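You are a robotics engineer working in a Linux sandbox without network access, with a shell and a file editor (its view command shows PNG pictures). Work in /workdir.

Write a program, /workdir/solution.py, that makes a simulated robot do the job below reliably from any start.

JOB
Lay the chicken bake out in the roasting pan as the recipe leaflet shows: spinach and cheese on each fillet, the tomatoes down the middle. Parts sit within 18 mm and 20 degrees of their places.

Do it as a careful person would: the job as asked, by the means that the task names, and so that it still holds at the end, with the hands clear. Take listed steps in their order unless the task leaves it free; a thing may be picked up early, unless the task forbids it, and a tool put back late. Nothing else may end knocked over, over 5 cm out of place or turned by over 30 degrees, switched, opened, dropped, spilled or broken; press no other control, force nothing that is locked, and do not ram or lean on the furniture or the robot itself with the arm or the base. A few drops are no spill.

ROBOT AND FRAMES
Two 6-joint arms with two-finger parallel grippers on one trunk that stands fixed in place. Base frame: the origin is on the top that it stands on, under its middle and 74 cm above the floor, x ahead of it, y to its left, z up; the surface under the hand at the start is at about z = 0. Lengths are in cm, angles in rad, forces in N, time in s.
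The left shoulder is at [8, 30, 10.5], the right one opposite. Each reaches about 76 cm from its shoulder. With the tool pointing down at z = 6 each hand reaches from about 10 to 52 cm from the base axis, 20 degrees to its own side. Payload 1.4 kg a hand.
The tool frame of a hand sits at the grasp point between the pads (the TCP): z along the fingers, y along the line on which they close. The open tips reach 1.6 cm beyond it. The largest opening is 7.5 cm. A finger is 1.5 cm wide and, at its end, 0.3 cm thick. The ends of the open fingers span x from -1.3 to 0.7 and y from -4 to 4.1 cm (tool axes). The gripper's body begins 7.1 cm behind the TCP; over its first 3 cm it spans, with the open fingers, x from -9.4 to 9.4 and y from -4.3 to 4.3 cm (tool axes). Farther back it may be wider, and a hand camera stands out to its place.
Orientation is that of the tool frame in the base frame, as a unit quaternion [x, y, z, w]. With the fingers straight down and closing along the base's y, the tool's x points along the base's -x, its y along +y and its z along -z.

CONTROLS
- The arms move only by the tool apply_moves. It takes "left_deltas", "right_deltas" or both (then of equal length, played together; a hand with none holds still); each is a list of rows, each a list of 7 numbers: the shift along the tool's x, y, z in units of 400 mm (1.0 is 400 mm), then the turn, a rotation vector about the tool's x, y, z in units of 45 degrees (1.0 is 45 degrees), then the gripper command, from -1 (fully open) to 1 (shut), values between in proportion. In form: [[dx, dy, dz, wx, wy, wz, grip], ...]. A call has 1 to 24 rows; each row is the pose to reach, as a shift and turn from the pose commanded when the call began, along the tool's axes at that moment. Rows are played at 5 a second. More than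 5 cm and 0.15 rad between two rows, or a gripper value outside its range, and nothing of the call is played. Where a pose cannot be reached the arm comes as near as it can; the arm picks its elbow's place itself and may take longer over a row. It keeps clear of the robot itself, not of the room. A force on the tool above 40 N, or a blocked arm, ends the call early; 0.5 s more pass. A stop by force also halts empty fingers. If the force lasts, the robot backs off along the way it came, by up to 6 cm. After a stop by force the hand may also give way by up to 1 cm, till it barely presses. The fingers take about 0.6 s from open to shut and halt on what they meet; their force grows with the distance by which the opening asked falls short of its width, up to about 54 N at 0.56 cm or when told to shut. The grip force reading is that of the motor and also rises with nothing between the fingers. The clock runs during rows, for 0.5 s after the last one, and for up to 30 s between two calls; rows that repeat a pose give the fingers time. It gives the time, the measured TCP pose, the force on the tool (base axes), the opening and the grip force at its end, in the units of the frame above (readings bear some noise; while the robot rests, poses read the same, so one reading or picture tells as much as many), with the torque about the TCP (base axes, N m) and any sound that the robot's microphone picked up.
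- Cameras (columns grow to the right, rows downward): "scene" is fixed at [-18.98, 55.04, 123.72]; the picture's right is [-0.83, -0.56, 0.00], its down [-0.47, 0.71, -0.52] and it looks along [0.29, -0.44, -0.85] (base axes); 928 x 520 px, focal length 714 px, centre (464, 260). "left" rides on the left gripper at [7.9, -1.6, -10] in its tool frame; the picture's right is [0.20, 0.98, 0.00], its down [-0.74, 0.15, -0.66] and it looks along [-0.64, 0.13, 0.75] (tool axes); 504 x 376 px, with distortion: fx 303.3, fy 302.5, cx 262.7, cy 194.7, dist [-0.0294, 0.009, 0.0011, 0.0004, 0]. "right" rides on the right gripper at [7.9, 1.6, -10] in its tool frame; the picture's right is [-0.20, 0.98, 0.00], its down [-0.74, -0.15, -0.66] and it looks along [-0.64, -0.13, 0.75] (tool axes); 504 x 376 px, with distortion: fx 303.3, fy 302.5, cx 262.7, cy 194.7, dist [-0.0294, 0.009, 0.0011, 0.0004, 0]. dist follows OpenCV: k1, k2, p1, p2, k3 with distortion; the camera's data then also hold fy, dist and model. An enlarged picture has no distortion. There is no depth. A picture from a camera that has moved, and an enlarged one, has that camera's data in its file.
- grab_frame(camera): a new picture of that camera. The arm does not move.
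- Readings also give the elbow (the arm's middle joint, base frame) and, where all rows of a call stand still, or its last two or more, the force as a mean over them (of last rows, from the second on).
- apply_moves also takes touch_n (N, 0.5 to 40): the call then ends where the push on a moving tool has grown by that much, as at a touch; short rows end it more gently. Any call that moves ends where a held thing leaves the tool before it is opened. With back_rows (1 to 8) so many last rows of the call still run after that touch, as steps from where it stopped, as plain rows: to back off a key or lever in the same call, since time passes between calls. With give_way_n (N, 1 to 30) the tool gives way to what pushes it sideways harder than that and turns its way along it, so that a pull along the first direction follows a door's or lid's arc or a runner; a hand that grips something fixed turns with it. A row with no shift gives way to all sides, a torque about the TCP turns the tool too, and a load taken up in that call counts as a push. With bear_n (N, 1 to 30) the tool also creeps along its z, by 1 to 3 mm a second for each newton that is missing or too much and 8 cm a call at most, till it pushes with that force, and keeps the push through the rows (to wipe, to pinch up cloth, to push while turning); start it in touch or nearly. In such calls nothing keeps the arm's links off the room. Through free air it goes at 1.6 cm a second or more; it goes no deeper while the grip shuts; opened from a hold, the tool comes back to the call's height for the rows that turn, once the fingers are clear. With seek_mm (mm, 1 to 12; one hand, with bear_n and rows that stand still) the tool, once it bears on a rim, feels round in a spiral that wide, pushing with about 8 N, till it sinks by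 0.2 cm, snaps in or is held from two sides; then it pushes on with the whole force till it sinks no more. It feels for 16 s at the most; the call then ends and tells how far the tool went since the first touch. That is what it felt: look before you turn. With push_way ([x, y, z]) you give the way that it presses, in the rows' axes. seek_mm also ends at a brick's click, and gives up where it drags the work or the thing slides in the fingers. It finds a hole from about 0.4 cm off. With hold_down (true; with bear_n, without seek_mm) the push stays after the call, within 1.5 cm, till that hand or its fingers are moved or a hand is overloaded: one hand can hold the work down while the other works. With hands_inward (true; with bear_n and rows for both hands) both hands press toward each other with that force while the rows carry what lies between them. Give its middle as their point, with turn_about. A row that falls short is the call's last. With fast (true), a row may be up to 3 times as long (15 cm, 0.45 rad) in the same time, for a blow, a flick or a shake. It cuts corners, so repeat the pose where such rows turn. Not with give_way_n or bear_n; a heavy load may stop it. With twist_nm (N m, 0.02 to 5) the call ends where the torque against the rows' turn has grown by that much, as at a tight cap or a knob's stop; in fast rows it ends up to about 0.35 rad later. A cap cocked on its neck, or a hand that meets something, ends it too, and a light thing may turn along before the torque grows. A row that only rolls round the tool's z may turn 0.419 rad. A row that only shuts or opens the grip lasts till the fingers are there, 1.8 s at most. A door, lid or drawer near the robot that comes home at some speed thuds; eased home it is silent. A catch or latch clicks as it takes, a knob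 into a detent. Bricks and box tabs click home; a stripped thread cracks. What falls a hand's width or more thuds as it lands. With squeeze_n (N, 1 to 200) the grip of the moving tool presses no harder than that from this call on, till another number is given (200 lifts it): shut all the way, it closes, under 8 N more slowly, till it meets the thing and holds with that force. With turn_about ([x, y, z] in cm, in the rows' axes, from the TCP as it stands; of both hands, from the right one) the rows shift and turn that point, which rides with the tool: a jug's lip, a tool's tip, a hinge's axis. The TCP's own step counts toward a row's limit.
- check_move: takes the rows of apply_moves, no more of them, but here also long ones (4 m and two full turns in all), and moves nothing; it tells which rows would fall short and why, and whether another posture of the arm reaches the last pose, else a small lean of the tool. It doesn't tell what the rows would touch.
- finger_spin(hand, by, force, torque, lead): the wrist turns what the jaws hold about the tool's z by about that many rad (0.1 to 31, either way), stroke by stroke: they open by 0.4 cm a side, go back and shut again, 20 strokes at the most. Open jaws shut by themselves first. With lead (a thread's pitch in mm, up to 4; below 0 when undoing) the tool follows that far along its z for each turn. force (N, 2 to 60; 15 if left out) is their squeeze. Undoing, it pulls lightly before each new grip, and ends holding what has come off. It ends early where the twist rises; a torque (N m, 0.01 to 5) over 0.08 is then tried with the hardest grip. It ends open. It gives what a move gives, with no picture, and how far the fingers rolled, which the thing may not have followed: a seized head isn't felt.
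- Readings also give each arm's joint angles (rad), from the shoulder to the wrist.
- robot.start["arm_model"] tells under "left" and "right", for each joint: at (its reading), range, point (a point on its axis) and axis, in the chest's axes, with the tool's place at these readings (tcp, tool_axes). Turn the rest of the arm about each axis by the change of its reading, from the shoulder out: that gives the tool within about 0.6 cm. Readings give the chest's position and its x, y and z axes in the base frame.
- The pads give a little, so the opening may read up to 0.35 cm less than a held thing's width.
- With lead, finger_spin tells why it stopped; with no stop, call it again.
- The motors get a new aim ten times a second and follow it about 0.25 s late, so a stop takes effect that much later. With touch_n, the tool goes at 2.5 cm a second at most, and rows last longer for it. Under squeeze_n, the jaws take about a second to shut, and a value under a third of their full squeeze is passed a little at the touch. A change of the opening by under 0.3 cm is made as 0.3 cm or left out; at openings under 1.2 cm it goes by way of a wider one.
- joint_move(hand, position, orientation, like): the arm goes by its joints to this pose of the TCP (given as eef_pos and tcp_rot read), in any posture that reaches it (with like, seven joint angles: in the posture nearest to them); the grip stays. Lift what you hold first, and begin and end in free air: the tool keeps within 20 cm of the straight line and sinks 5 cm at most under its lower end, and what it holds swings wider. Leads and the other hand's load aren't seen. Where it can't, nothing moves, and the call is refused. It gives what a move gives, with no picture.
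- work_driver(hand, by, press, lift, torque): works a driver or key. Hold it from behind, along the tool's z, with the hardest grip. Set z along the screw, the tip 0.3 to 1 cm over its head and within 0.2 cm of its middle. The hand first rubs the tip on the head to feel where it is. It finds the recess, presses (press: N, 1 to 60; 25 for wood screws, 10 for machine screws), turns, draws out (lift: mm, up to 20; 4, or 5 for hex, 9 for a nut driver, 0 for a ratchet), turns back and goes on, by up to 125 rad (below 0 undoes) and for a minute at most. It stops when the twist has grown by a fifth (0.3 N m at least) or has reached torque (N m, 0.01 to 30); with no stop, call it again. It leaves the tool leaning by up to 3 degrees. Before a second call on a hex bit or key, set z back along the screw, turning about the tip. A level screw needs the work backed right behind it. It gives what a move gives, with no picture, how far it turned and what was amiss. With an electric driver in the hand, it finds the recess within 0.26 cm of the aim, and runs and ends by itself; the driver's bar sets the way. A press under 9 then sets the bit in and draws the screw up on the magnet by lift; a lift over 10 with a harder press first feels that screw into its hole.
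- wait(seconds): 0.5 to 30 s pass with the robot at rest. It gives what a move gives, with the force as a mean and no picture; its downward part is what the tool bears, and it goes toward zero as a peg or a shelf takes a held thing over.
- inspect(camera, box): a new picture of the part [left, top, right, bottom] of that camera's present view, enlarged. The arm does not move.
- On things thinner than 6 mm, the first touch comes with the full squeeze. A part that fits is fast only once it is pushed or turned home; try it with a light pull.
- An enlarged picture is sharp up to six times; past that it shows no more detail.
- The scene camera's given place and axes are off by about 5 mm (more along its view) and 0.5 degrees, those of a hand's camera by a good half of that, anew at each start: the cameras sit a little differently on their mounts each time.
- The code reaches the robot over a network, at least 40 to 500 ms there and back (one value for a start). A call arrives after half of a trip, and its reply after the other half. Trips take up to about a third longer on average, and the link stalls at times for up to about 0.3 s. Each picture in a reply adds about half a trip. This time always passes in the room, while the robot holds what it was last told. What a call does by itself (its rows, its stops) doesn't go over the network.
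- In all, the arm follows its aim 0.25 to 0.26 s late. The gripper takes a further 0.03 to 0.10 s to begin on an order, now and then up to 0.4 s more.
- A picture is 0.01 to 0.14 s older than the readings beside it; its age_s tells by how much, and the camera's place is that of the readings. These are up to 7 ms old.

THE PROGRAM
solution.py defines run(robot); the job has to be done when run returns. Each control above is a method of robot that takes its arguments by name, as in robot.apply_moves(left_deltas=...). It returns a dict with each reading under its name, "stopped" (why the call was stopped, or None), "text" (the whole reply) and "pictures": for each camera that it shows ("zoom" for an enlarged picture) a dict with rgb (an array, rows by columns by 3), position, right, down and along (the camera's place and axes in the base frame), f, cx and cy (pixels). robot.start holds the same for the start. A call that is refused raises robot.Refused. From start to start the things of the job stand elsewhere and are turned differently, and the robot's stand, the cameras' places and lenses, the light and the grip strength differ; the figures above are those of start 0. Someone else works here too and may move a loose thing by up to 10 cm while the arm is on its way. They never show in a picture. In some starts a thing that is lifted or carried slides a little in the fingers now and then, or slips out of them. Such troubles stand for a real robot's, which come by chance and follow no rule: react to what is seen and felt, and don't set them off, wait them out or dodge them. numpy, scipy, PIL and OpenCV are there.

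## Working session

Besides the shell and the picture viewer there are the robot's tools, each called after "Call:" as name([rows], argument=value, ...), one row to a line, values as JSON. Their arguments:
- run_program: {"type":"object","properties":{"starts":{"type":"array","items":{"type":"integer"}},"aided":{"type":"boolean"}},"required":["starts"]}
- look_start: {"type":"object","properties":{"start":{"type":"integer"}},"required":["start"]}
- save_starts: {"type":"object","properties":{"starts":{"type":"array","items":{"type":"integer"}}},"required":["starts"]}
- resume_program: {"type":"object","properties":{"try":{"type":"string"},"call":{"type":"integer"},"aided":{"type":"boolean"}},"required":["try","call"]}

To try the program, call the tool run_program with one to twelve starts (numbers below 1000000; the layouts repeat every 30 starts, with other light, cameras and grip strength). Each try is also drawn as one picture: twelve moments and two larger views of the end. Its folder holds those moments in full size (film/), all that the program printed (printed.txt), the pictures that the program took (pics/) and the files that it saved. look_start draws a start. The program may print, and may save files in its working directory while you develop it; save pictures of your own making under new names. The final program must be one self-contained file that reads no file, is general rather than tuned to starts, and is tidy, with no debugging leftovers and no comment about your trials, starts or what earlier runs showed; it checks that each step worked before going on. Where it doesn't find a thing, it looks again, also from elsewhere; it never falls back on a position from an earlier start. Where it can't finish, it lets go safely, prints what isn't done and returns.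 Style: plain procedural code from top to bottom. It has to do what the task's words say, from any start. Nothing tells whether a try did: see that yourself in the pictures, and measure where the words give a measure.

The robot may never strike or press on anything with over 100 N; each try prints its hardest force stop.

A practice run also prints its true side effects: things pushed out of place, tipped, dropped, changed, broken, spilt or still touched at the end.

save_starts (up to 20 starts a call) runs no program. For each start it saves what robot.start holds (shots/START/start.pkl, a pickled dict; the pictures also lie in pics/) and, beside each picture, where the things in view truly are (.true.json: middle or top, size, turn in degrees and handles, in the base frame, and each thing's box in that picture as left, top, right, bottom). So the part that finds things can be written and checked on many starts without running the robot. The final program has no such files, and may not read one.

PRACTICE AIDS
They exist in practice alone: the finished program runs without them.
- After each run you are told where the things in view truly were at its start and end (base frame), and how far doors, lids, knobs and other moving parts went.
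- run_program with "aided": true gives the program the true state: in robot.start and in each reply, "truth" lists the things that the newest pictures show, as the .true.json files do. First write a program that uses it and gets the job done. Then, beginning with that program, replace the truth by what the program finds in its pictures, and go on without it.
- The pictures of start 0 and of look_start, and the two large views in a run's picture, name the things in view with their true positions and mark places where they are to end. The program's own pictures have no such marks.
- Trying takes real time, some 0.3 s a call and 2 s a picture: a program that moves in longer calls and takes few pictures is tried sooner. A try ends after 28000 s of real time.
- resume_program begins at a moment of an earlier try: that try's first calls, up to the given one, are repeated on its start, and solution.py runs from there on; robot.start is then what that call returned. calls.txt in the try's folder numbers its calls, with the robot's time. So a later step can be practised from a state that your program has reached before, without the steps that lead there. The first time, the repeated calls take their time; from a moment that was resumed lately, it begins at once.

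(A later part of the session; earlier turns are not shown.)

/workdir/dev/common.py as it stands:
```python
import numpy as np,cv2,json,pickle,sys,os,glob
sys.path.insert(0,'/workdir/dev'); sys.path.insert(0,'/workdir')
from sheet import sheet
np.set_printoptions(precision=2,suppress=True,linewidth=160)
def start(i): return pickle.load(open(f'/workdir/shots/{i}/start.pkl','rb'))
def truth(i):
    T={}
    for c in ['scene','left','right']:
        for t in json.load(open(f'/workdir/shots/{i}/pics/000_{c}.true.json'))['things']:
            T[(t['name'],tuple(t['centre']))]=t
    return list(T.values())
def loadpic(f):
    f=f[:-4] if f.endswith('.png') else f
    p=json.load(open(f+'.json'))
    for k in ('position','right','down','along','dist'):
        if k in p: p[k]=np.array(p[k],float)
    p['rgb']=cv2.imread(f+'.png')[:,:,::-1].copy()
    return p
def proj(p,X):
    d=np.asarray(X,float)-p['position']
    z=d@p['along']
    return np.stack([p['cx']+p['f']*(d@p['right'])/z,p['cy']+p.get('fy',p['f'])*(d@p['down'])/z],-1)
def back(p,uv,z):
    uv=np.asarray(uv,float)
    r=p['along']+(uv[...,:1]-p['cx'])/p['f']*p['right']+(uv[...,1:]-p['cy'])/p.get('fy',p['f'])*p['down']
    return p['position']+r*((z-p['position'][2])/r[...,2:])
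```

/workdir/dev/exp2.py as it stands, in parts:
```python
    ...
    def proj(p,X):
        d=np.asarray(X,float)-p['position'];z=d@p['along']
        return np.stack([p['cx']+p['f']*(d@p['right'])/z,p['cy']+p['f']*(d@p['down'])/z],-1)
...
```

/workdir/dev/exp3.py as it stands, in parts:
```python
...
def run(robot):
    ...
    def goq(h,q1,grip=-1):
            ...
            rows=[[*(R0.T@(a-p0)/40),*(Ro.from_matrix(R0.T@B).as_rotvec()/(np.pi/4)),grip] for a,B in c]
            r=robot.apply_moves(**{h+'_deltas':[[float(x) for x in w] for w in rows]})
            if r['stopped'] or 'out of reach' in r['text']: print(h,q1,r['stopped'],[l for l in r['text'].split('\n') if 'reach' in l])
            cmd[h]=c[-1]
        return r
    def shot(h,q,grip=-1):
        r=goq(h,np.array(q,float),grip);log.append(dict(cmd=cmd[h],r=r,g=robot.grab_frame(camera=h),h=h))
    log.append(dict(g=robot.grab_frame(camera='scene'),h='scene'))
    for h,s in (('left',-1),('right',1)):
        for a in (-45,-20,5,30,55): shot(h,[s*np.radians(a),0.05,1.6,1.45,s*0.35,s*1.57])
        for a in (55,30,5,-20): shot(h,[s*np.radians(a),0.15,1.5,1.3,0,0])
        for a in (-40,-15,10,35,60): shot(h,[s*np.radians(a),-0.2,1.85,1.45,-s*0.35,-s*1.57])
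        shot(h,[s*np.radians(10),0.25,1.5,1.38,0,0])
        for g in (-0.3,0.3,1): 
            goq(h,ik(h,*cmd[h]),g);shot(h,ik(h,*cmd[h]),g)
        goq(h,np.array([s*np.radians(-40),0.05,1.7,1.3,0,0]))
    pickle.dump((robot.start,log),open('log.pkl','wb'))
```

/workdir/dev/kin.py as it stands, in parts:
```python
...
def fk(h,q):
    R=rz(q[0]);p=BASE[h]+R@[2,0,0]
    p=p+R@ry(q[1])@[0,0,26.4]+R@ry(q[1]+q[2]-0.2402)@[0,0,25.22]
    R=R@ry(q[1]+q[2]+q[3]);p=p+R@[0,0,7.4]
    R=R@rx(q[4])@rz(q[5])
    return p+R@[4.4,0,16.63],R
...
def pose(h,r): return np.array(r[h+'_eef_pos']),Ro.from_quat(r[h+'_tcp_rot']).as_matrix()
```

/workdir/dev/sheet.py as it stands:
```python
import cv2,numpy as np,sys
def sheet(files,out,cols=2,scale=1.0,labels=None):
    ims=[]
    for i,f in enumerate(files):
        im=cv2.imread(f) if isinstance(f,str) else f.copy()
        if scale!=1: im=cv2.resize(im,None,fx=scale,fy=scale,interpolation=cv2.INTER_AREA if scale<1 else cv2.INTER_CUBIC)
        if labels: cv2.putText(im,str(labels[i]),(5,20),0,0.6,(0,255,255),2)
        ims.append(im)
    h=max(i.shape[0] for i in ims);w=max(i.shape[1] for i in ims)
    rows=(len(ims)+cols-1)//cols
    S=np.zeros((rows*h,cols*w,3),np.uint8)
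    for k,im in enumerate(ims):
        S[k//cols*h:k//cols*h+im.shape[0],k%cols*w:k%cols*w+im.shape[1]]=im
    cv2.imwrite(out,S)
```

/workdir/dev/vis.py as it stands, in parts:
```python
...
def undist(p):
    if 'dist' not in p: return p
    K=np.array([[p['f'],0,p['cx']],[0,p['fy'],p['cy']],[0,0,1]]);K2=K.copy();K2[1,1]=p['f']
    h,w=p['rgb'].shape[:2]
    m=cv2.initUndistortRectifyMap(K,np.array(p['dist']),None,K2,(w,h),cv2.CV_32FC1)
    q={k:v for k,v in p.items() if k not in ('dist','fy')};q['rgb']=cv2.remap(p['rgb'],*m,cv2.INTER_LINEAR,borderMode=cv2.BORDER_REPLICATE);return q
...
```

Call:
run_program(starts=[0,2,9,13,17,5], aided=true)

```text
start 0: the program ran to its end; ended at 110 s after 81 calls; force stops 0; side effects: none; picture: runs/006_start0/film.png
truly, at the start (base frame, cm): foil-lined roasting pan middle [31.3, -7.6, 2.0], turned -87.0 degrees; raw chicken fillet middle [35.3, 30.3, 1.5], turned 7.0 degrees; spinach portion middle [42.3, -30.3, 1.2], turned -90.0 degrees; mozzarella round middle [42.4, -36.0, 1.2], turned -93.0 degrees; red cherry tomato middle [28.9, -44.7, 1.7], turned -90.0 degrees; raw chicken fillet middle [37.0, 21.5, 1.5], turned -165.0 degrees; spinach portion middle [35.6, -30.3, 1.2], turned -40.0 degrees; cheddar round middle [28.9, -37.7, 1.2], turned -90.0 degrees; yellow cherry tomato middle [44.6, -45.3, 1.7], turned -38.0 degrees; raw chicken fillet middle [21.9, 27.7, 1.5], turned 15.0 degrees; spinach portion middle [28.9, -30.3, 1.2], turned 10.0 degrees; yellow cherry tomato middle [33.4, -43.7, 1.7], turned 11.0 degrees; raw chicken fillet middle [23.7, 18.8, 1.5], turned -173.0 degrees; spinach portion middle [22.2, -30.3, 1.2], turned 60.0 degrees; mozzarella round middle [35.6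, -37.7, 1.2], turned -90.0 degrees; steel tray middle [32.3, -37.5, 0.6], turned -90.0 degrees
truly, at the end (base frame, cm): foil-lined roasting pan middle [31.3, -7.6, 2.0], turned -87.0 degrees; raw chicken fillet middle [35.3, 30.3, 1.5], turned 7.0 degrees; spinach portion middle [42.3, -30.3, 1.2], turned -90.0 degrees; mozzarella round middle [42.4, -36.0, 1.2], turned -93.0 degrees; red cherry tomato middle [28.9, -44.7, 1.7], turned -90.0 degrees; raw chicken fillet middle [37.0, 21.5, 1.5], turned -165.0 degrees; spinach portion middle [35.6, -30.3, 1.2], turned -40.0 degrees; cheddar round middle [28.9, -37.7, 1.2], turned -90.0 degrees; yellow cherry tomato middle [44.6, -45.3, 1.7], turned -38.0 degrees; raw chicken fillet middle [21.9, 27.7, 1.5], turned 15.0 degrees; spinach portion middle [28.9, -30.3, 1.2], turned 10.0 degrees; yellow cherry tomato middle [33.4, -43.7, 1.7], turned 11.0 degrees; spinach portion middle [22.2, -30.3, 1.2], turned 60.0 degrees; mozzarella round middle [35.6, -37.7, 1.2], turned -90.0 degrees; red cherry tomato middle [22.2, -44.7, 1.7], turned -90.0 degrees; steel tray middle [32.3, -37.5, 0.6], turned -90.0 degrees

start 2: the program ran to its end; ended at 101 s after 81 calls; force stops 0; side effects: none; picture: runs/006_start2/film.png
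truly, at the start (base frame, cm): foil-lined roasting pan middle [28.9, 1.6, 2.0], turned -7.0 degrees; raw chicken fillet middle [40.9, 38.1, 1.5], turned 27.0 degrees; spinach portion middle [47.3, -20.3, 1.2], turned -90.0 degrees; mozzarella round middle [47.2, -28.7, 1.2], turned -52.0 degrees; red cherry tomato middle [32.6, -33.0, 1.7], turned -179.0 degrees; raw chicken fillet middle [40.6, 29.4, 1.5], turned -161.0 degrees; spinach portion middle [40.6, -20.3, 1.2], turned -40.0 degrees; cheddar round middle [33.9, -27.7, 1.2], turned -90.0 degrees; yellow cherry tomato middle [49.9, -37.5, 1.7], turned 149.0 degrees; raw chicken fillet middle [25.2, 34.6, 1.5], turned 19.0 degrees; spinach portion middle [33.9, -20.3, 1.2], turned 10.0 degrees; cheddar round middle [13.4, -37.1, 0.8], turned -103.0 degrees; yellow cherry tomato middle [44.1, -35.8, 1.7], turned 139.0 degrees; raw chicken fillet middle [27.5, 25.9, 1.5], turned -169.0 degrees; spinach portion middle [25.4, -21.4, 1.2], turned -70.0 degrees; mozzarella round middle [40.6, -27.7, 1.2], turned -90.0 degrees
truly, at the end (base frame, cm): foil-lined roasting pan middle [28.9, 1.6, 2.0], turned -7.0 degrees; raw chicken fillet middle [40.9, 38.1, 1.5], turned 27.0 degrees; spinach portion middle [47.3, -20.3, 1.2], turned -90.0 degrees; mozzarella round middle [47.2, -28.7, 1.2], turned -52.0 degrees; red cherry tomato middle [32.6, -33.0, 1.7], turned -179.0 degrees; raw chicken fillet middle [40.6, 29.4, 1.5], turned -161.0 degrees; spinach portion middle [40.6, -20.3, 1.2], turned -40.0 degrees; cheddar round middle [33.9, -27.7, 1.2], turned -90.0 degrees; yellow cherry tomato middle [49.9, -37.5, 1.7], turned 149.0 degrees; raw chicken fillet middle [25.2, 34.6, 1.5], turned 19.0 degrees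; spinach portion middle [33.9, -20.3, 1.2], turned 10.0 degrees; cheddar round middle [13.4, -37.1, 0.8], turned -103.0 degrees; yellow cherry tomato middle [44.1, -35.8, 1.7], turned 139.0 degrees; raw chicken fillet middle [27.5, 25.9, 1.5], turned -169.0 degrees; spinach portion middle [25.4, -21.4, 1.2], turned -70.0 degrees; mozzarella round middle [40.6, -27.7, 1.2], turned -90.0 degrees

start 9: the program ran to its end; ended at 108 s after 81 calls; force stops 0; side effects: none; picture: runs/006_start9/film.png
truly, at the start (base frame, cm): foil-lined roasting pan middle [35.2, 24.1, 2.0], turned -89.0 degrees; raw chicken fillet middle [44.1, 56.5, 1.5], turned -4.0 degrees; spinach portion middle [47.3, -0.3, 1.2], turned -90.0 degrees; mozzarella round middle [47.1, -9.9, 1.2], turned -123.0 degrees; red cherry tomato middle [33.9, -14.7, 1.7], turned -90.0 degrees; raw chicken fillet middle [44.1, 47.5, 1.5], turned -176.0 degrees; spinach portion middle [40.6, -0.3, 1.2], turned -40.0 degrees; cheddar round middle [33.9, -7.7, 1.2], turned -90.0 degrees; yellow cherry tomato middle [46.0, -17.9, 1.7], turned 134.0 degrees; raw chicken fillet middle [31.9, 57.5, 1.5], turned 124.0 degrees; spinach portion middle [33.9, -0.3, 1.2], turned 10.0 degrees; cheddar round middle [11.8, -5.1, 0.8], turned 69.0 degrees; yellow cherry tomato middle [40.6, -14.7, 1.7], turned -90.0 degrees; raw chicken fillet middle [30.5, 47.5, 1.5], turned 176.0 degrees; spinach portion middle [25.6, -0.9, 1.2], turned 81.0 degrees; mozzarella round middle [40.6, -7.7, 1.2], turned -90.0 degrees
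truly, at the end (base frame, cm): foil-lined roasting pan middle [35.2, 24.1, 2.0], turned -89.0 degrees; raw chicken fillet middle [44.1, 56.5, 1.5], turned -4.0 degrees; spinach portion middle [47.3, -0.3, 1.2], turned -90.0 degrees; mozzarella round middle [47.1, -9.9, 1.2], turned -123.0 degrees; red cherry tomato middle [33.9, -14.7, 1.7], turned -90.0 degrees; raw chicken fillet middle [44.1, 47.5, 1.5], turned -176.0 degrees; spinach portion middle [40.6, -0.3, 1.2], turned -40.0 degrees; cheddar round middle [33.9, -7.7, 1.2], turned -90.0 degrees; yellow cherry tomato middle [46.0, -17.9, 1.7], turned 134.0 degrees; raw chicken fillet middle [31.9, 57.5, 1.5], turned 124.0 degrees; spinach portion middle [33.9, -0.3, 1.2], turned 10.0 degrees; cheddar round middle [11.8, -5.1, 0.8], turned 69.0 degrees; yellow cherry tomato middle [40.6, -14.7, 1.7], turned -90.0 degrees; raw chicken fillet middle [30.5, 47.5, 1.5], turned 176.0 degrees; spinach portion middle [25.6, -0.9, 1.2], turned 81.0 degrees; mozzarella round middle [40.6, -7.7, 1.2], turned -90.0 degrees

start 13: the program ran to its end; ended at 97 s after 81 calls; force stops 0; side effects: none; picture: runs/006_start13/film.png
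truly, at the start (base frame, cm): foil-lined roasting pan middle [31.6, -2.0, 2.0], turned -23.0 degrees; raw chicken fillet middle [39.2, 35.2, 1.5], turned 7.0 degrees; spinach portion middle [46.4, -26.0, 1.2], turned -92.0 degrees; mozzarella round middle [46.1, -33.4, 1.2], turned -92.0 degrees; red cherry tomato middle [35.2, -39.3, 1.7], turned -178.0 degrees; raw chicken fillet middle [40.9, 26.4, 1.5], turned -165.0 degrees; spinach portion middle [39.7, -25.8, 1.2], turned -42.0 degrees; cheddar round middle [32.8, -32.9, 1.2], turned -92.0 degrees; yellow cherry tomato middle [48.5, -40.5, 1.7], turned -26.0 degrees; raw chicken fillet middle [25.8, 32.5, 1.5], turned 15.0 degrees; spinach portion middle [33.0, -25.6, 1.2], turned 8.0 degrees; cheddar round middle [26.1, -32.7, 1.2], turned -92.0 degrees; yellow cherry tomato middle [40.2, -38.4, 1.7], turned -134.0 degrees; raw chicken fillet middle [27.6, 23.7, 1.5], turned -173.0 degrees; spinach portion middle [25.4, -26.4, 1.2], turned -61.0 degrees; mozzarella round middle [39.5, -33.2, 1.2], turned -92.0 degrees
truly, at the end (base frame, cm): foil-lined roasting pan middle [31.6, -2.0, 2.0], turned -23.0 degrees; raw chicken fillet middle [39.2, 35.2, 1.5], turned 7.0 degrees; spinach portion middle [46.4, -26.0, 1.2], turned -92.0 degrees; mozzarella round middle [46.1, -33.4, 1.2], turned -92.0 degrees; red cherry tomato middle [35.2, -39.3, 1.7], turned -178.0 degrees; raw chicken fillet middle [40.9, 26.4, 1.5], turned -165.0 degrees; spinach portion middle [39.7, -25.8, 1.2], turned -42.0 degrees; cheddar round middle [32.8, -32.9, 1.2], turned -92.0 degrees; yellow cherry tomato middle [48.5, -40.5, 1.7], turned -26.0 degrees; raw chicken fillet middle [25.8, 32.5, 1.5], turned 15.0 degrees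; spinach portion middle [33.0, -25.6, 1.2], turned 8.0 degrees; cheddar round middle [26.1, -32.7, 1.2], turned -92.0 degrees; yellow cherry tomato middle [40.2, -38.4, 1.7], turned -134.0 degrees; raw chicken fillet middle [27.6, 23.7, 1.5], turned -173.0 degrees; spinach portion middle [25.4, -26.4, 1.2], turned -61.0 degrees; mozzarella round middle [39.5, -33.2, 1.2], turned -92.0 degrees

start 17: the program ran to its end; ended at 93 s after 81 calls; force stops 0; side effects: none; picture: runs/006_start17/film.png
truly, at the start (base frame, cm): foil-lined roasting pan middle [35.3, 23.3, 2.0], turned -90.0 degrees; raw chicken fillet middle [38.7, 62.1, 1.5], turned 10.0 degrees; spinach portion middle [47.3, -0.3, 1.2], turned -90.0 degrees; mozzarella round middle [47.3, -7.7, 1.2], turned -90.0 degrees; red cherry tomato middle [33.9, -14.7, 1.7], turned -90.0 degrees; raw chicken fillet middle [40.9, 53.4, 1.5], turned -162.0 degrees; spinach portion middle [40.6, -0.3, 1.2], turned -40.0 degrees; cheddar round middle [27.6, -12.2, 1.2], turned -52.0 degrees; yellow cherry tomato middle [47.3, -14.7, 1.7], turned -90.0 degrees; raw chicken fillet middle [25.5, 58.8, 1.5], turned 18.0 degrees; spinach portion middle [33.9, -0.3, 1.2], turned 10.0 degrees; cheddar round middle [12.2, -13.6, 0.8], turned -160.0 degrees; yellow cherry tomato middle [40.6, -14.7, 1.7], turned -90.0 degrees; raw chicken fillet middle [27.8, 50.1, 1.5], turned -170.0 degrees; spinach portion middle [27.2, -0.3, 1.2], turned 60.0 degrees; mozzarella round middle [40.1, -8.7, 1.2], turned 163.0 degrees
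truly, at the end (base frame, cm): foil-lined roasting pan middle [35.3, 23.3, 2.0], turned -90.0 degrees; spinach portion middle [47.3, -0.3, 1.2], turned -90.0 degrees; mozzarella round middle [47.3, -7.7, 1.2], turned -90.0 degrees; red cherry tomato middle [33.9, -14.7, 1.7], turned -90.0 degrees; raw chicken fillet middle [40.9, 53.4, 1.5], turned -162.0 degrees; spinach portion middle [40.6, -0.3, 1.2], turned -40.0 degrees; cheddar round middle [27.6, -12.2, 1.2], turned -52.0 degrees; yellow cherry tomato middle [47.3, -14.7, 1.7], turned -90.0 degrees; raw chicken fillet middle [25.5, 58.8, 1.5], turned 18.0 degrees; spinach portion middle [33.9, -0.3, 1.2], turned 10.0 degrees; cheddar round middle [12.2, -13.6, 0.8], turned -160.0 degrees; yellow cherry tomato middle [40.6, -14.7, 1.7], turned -90.0 degrees; spinach portion middle [27.2, -0.3, 1.2], turned 60.0 degrees; mozzarella round middle [40.1, -8.7, 1.2], turned 163.0 degrees; red cherry tomato middle [24.6, -17.9, 1.7], turned -156.0 degrees; white tray middle [33.2, 56.1, 0.6], turned -76.0 degrees

start 5: the program ran to its end; ended at 100 s after 81 calls; force stops 0; side effects: none; picture: runs/006_start5/film.png
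truly, at the start (base frame, cm): foil-lined roasting pan middle [38.4, 2.7, 2.0], turned -94.0 degrees; raw chicken fillet middle [39.1, 40.7, 1.5], turned 11.0 degrees; spinach portion middle [40.5, -28.8, 1.2], turned 52.0 degrees; mozzarella round middle [49.1, -26.6, 1.2], turned 160.0 degrees; red cherry tomato middle [33.9, -34.7, 1.7], turned -90.0 degrees; raw chicken fillet middle [41.4, 32.0, 1.5], turned -161.0 degrees; spinach portion middle [41.4, -18.4, 1.2], turned 178.0 degrees; cheddar round middle [33.9, -27.7, 1.2], turned -90.0 degrees; yellow cherry tomato middle [47.3, -34.7, 1.7], turned -90.0 degrees; raw chicken fillet middle [24.9, 37.3, 1.5], turned -71.0 degrees; spinach portion middle [26.1, -17.9, 1.2], turned -84.0 degrees; cheddar round middle [17.8, -29.2, 0.8], turned -80.0 degrees; yellow cherry tomato middle [40.6, -34.7, 1.7], turned -90.0 degrees; raw chicken fillet middle [28.3, 28.4, 1.5], turned -169.0 degrees; spinach portion middle [27.3, -30.9, 1.2], turned -60.0 degrees; mozzarella round middle [33.2, -19.0, 1.2], turned 41.0 degrees
truly, at the end (base frame, cm): foil-lined roasting pan middle [38.4, 2.7, 2.0], turned -94.0 degrees; raw chicken fillet middle [39.1, 40.7, 1.5], turned 11.0 degrees; spinach portion middle [40.5, -28.8, 1.2], turned 52.0 degrees; mozzarella round middle [49.1, -26.6, 1.2], turned 160.0 degrees; red cherry tomato middle [33.9, -34.7, 1.7], turned -90.0 degrees; raw chicken fillet middle [41.4, 32.0, 1.5], turned -161.0 degrees; spinach portion middle [41.4, -18.4, 1.2], turned 178.0 degrees; cheddar round middle [33.9, -27.7, 1.2], turned -90.0 degrees; yellow cherry tomato middle [47.3, -34.7, 1.7], turned -90.0 degrees; raw chicken fillet middle [24.9, 37.3, 1.5], turned -71.0 degrees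; spinach portion middle [26.1, -17.9, 1.2], turned -84.0 degrees; cheddar round middle [17.8, -29.2, 0.8], turned -80.0 degrees; yellow cherry tomato middle [40.6, -34.7, 1.7], turned -90.0 degrees; raw chicken fillet middle [28.3, 28.4, 1.5], turned -169.0 degrees; spinach portion middle [27.3, -30.9, 1.2], turned -60.0 degrees; mozzarella round middle [33.2, -19.0, 1.2], turned 41.0 degrees
```

```bash
cd /workdir
python3 - <<'E'
import sys;sys.path.insert(0,'dev')
from common import *
s,log=pickle.load(open(f'runs/006_start2/log.pkl','rb'))
L=[l for l in log if l['h']=='right']
sheet([l['g']['pictures']['right']['rgb'][:,:,::-1] for l in L]+[l['g']['pictures']['left']['rgb'][:,:,::-1] for l in log[1:3]],'dev/a.png',5,0.7,list(range(20)))
E
```

```text
(no output)
```

View /workdir/dev/a.png

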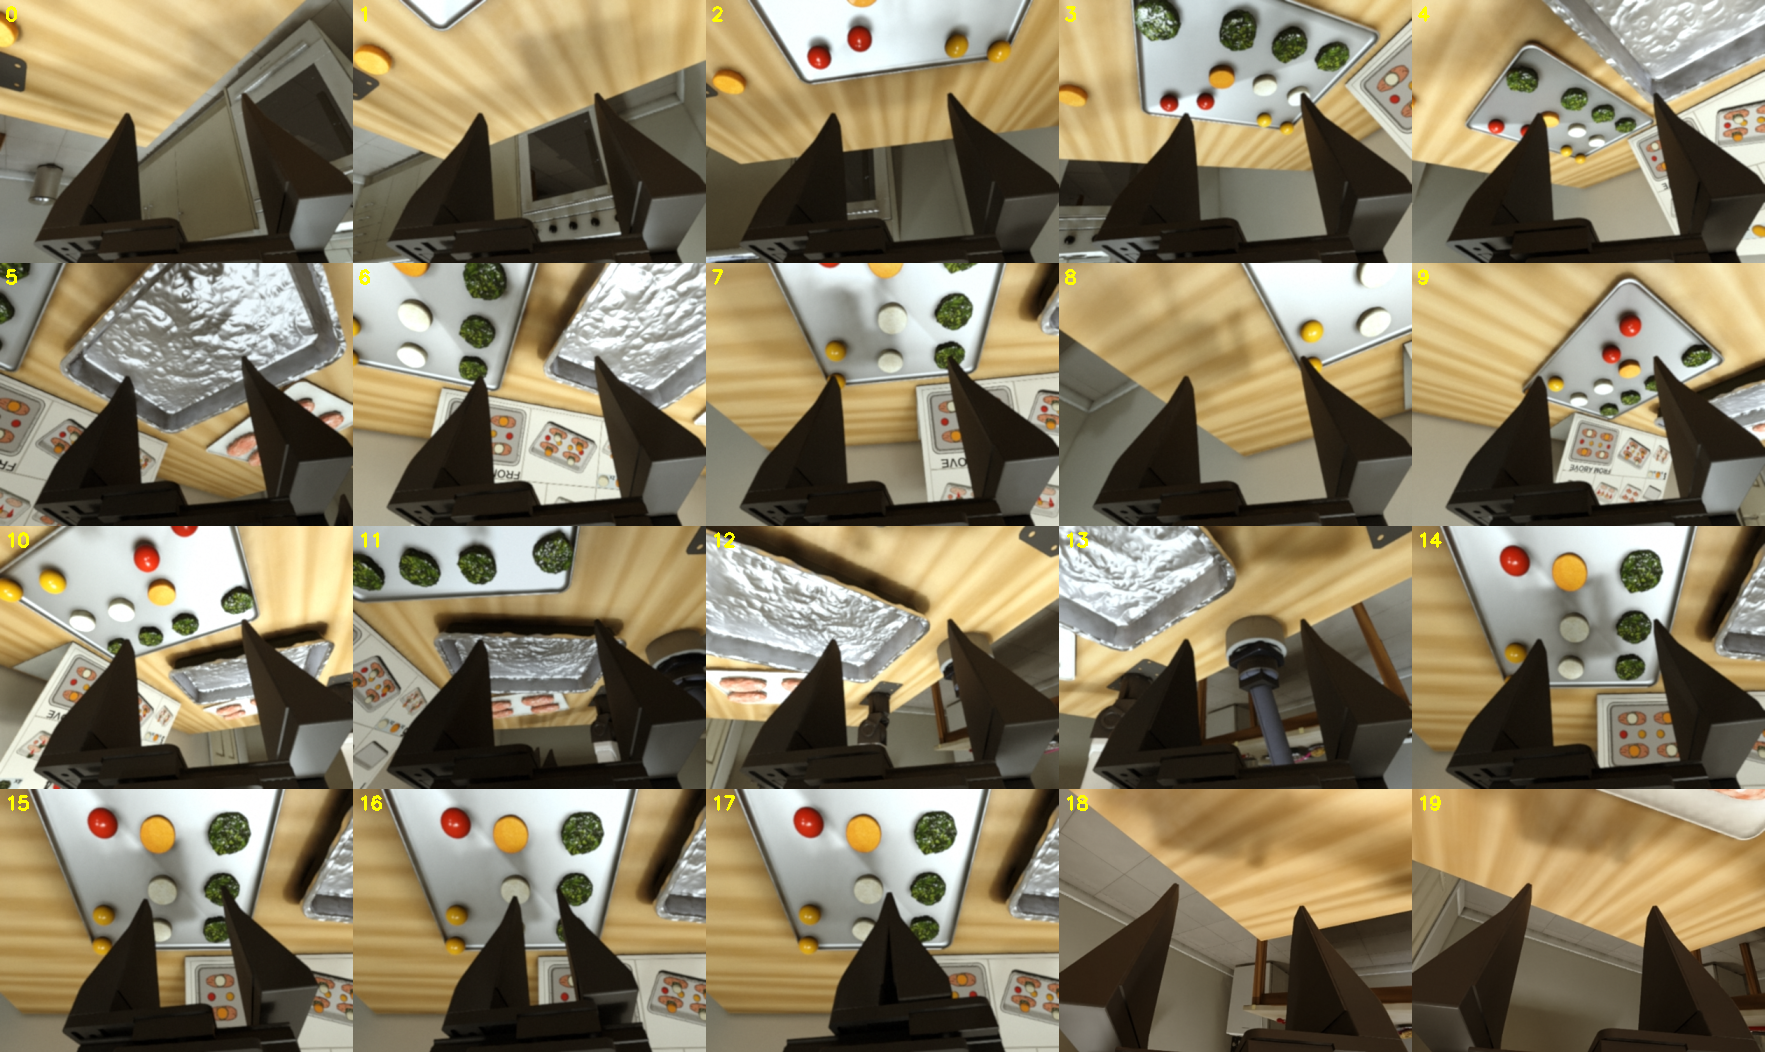

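```bash
cd /workdir; python3 - <<'E'
import sys;sys.path.insert(0,'dev')
from vis import *
s,log=pickle.load(open(f'runs/006_start9/log.pkl','rb'))
L=[l for l in log if l['h']=='right'][-4:]
ims=[]
for l in (L[0],L[2]):
    p=undist(l['g']['pictures']['right']);t,R=pose('right',l['r'])
    print(l['r']['right_finger_gap'],R.T@(p['position']-t),(R.T@np.c_[p['right'],p['down'],p['along']]).T.round(4).tolist())
    im=((p['rgb'][:,:,::-1]/255.)**.5*255).astype(np.uint8)
    im=cv2.resize(im[110:],None,fx=3,fy=3,interpolation=cv2.INTER_CUBIC)
    g=l['r']['right_finger_gap']/2
    for sy in (-1,1):
        for x in range(-8,2):
            for z in (1.6,0,-2,-4,-7):
                u=proj(p,t+R@[x,sy*g,z]);u=((u-[0,110]+.5)*3-.5).astype(int)
                cv2.circle(im,tuple(u.tolist()),3 if x else 5,(0,0,255) if z else (0,255,0),-1)
    ims.append(im)
print([l['r']['right_finger_gap'] for l in L])
sheet(ims,'dev/a.png',1,0.9)
for h in ('left',):
    s=start(0);p=s['pictures'][h];t,R=pose(h,s);print(R.T@(p['position']-t),(R.T@np.c_[p['right'],p['down'],p['along']]).T.round(4).tolist())
for q4 in (-.35,-.6,-.8):
    t,R=fk('right',np.array([0,0.05,1.6,1.45,q4,1.57]));print(t,t+R@[7.9,1.6,-10],R@[-.64,-.13,.75])
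E
```

```text
7.5 [  7.98   1.66 -10.04] [[-0.2032, 0.9791, 0.0017], [-0.7393, -0.1524, -0.6558], [-0.6419, -0.1345, 0.7549]]
2.6 [  7.95   1.66 -10.03] [[-0.2033, 0.9791, 0.0017], [-0.7399, -0.1526, -0.6552], [-0.6413, -0.1344, 0.7554]]
[7.5, 4.9, 2.6, 0.0]
[  7.85  -1.55 -10.02] [[0.2038, 0.979, 0.0006], [-0.738, 0.1541, -0.6571], [-0.6434, 0.1335, 0.7539]]
[ 35.1  -20.16  19.42] [ 36.19 -16.17  31.57] [-0.09 -0.34 -0.93]
[ 34.98 -16.98  22.28] [ 36.05 -16.1   35.05] [-0.09 -0.1  -0.98]
[ 34.87 -15.    25.09] [ 35.93 -16.67  37.78] [-0.09  0.09 -0.99]
```

View /workdir/dev/a.png

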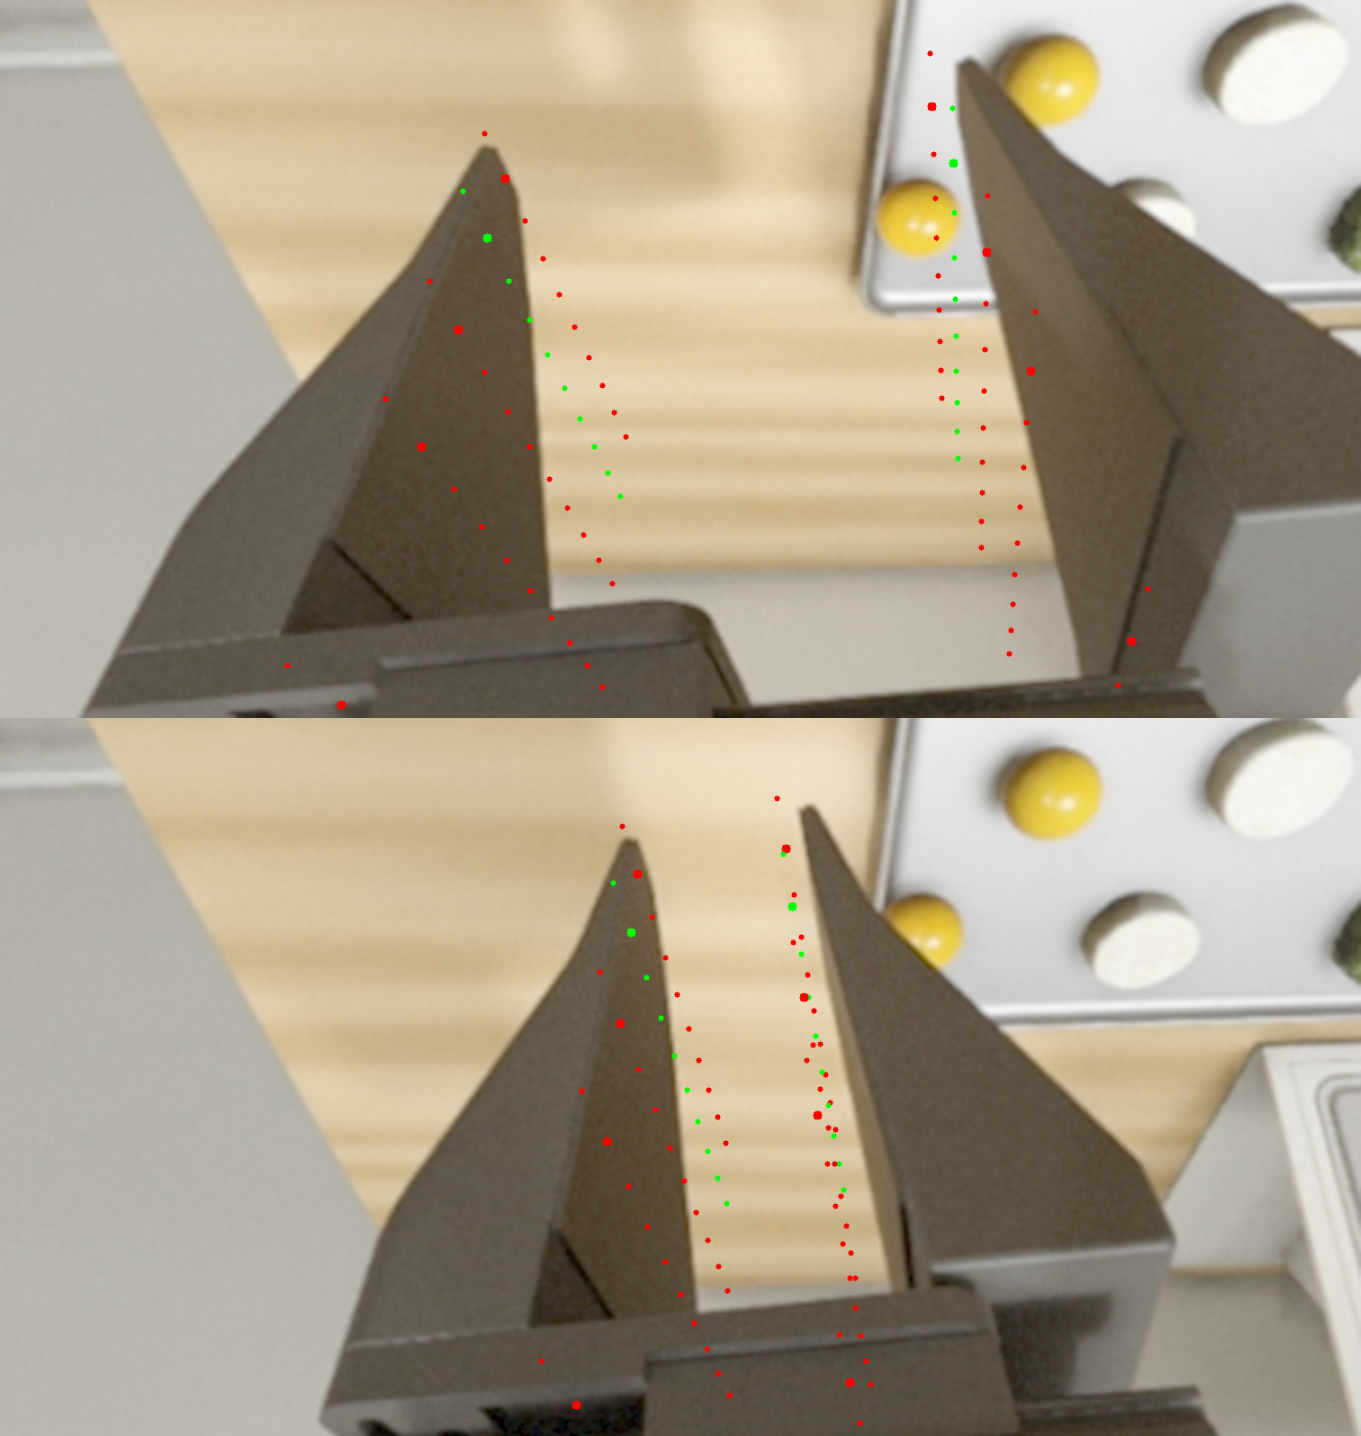

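```bash
cd /workdir; python3 - <<'E'
s=open('dev/exp3.py').read()
a=s.index("    for h,s in (('left'");b=s.index("    pickle.dump")
s=s[:a]+'''    for h,s in (('left',-1),('right',1)):
        for a in (-65,-40,-15,10,35): shot(h,[s*np.radians(a),0.05,1.6,1.45,-s*0.4,s*1.57])
        for a in (55,30,5,-20): shot(h,[s*np.radians(a),0.15,1.5,1.4,0,0])
        for a in (-20,5,30,55,75): shot(h,[s*np.radians(a),0.05,1.6,1.45,s*0.4,-s*1.57])
        shot(h,[s*np.radians(10),0.25,1.5,1.38,0,0])
        if h=='left' and robot.start['pictures']['scene']['position'][2]<65:
            sc=robot.start['pictures']['scene']
            for ax in (1,0):
                best=None
                for q3 in np.arange(-.5,1.5,.1):
                  for q4 in np.arange(-1.2,1.2,.1):
                    for q5 in np.arange(-2,2,.1):
                        q=np.array([-0.7,0.15,1.5,q3,q4,q5]);t,R=fk(h,q);d=sc['position']-t+R@[3,0,5];d/=np.linalg.norm(d)
                        v=abs(d@R[:,ax])+.02*q3
                        if t[0]<42 and (best is None or v>best[0]):best=v,q
                r=goq(h,best[1]);t,R=pose(h,r);d=t-R@[3,0,5]-sc['position'];z=d@sc['along']
                u=sc['cx']+sc['f']*(d@sc['right'])/z;v=sc['cy']+sc['f']*(d@sc['down'])/z;w=sc['f']*15/z
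                log.append(dict(r=r,g=robot.inspect(camera='scene',box=[int(max(0,u-w)),int(max(0,v-w)),int(min(928,u+w)),int(min(520,v+w))]),h='zoom'))
        goq(h,np.array([s*np.radians(-40),0.05,1.7,1.3,0,0]))
'''+s[b:]
open('dev/exp3.py','w').write(s)
E
cat dev/kin.py dev/exp3.py > solution.py
```

```text
(no output)
```

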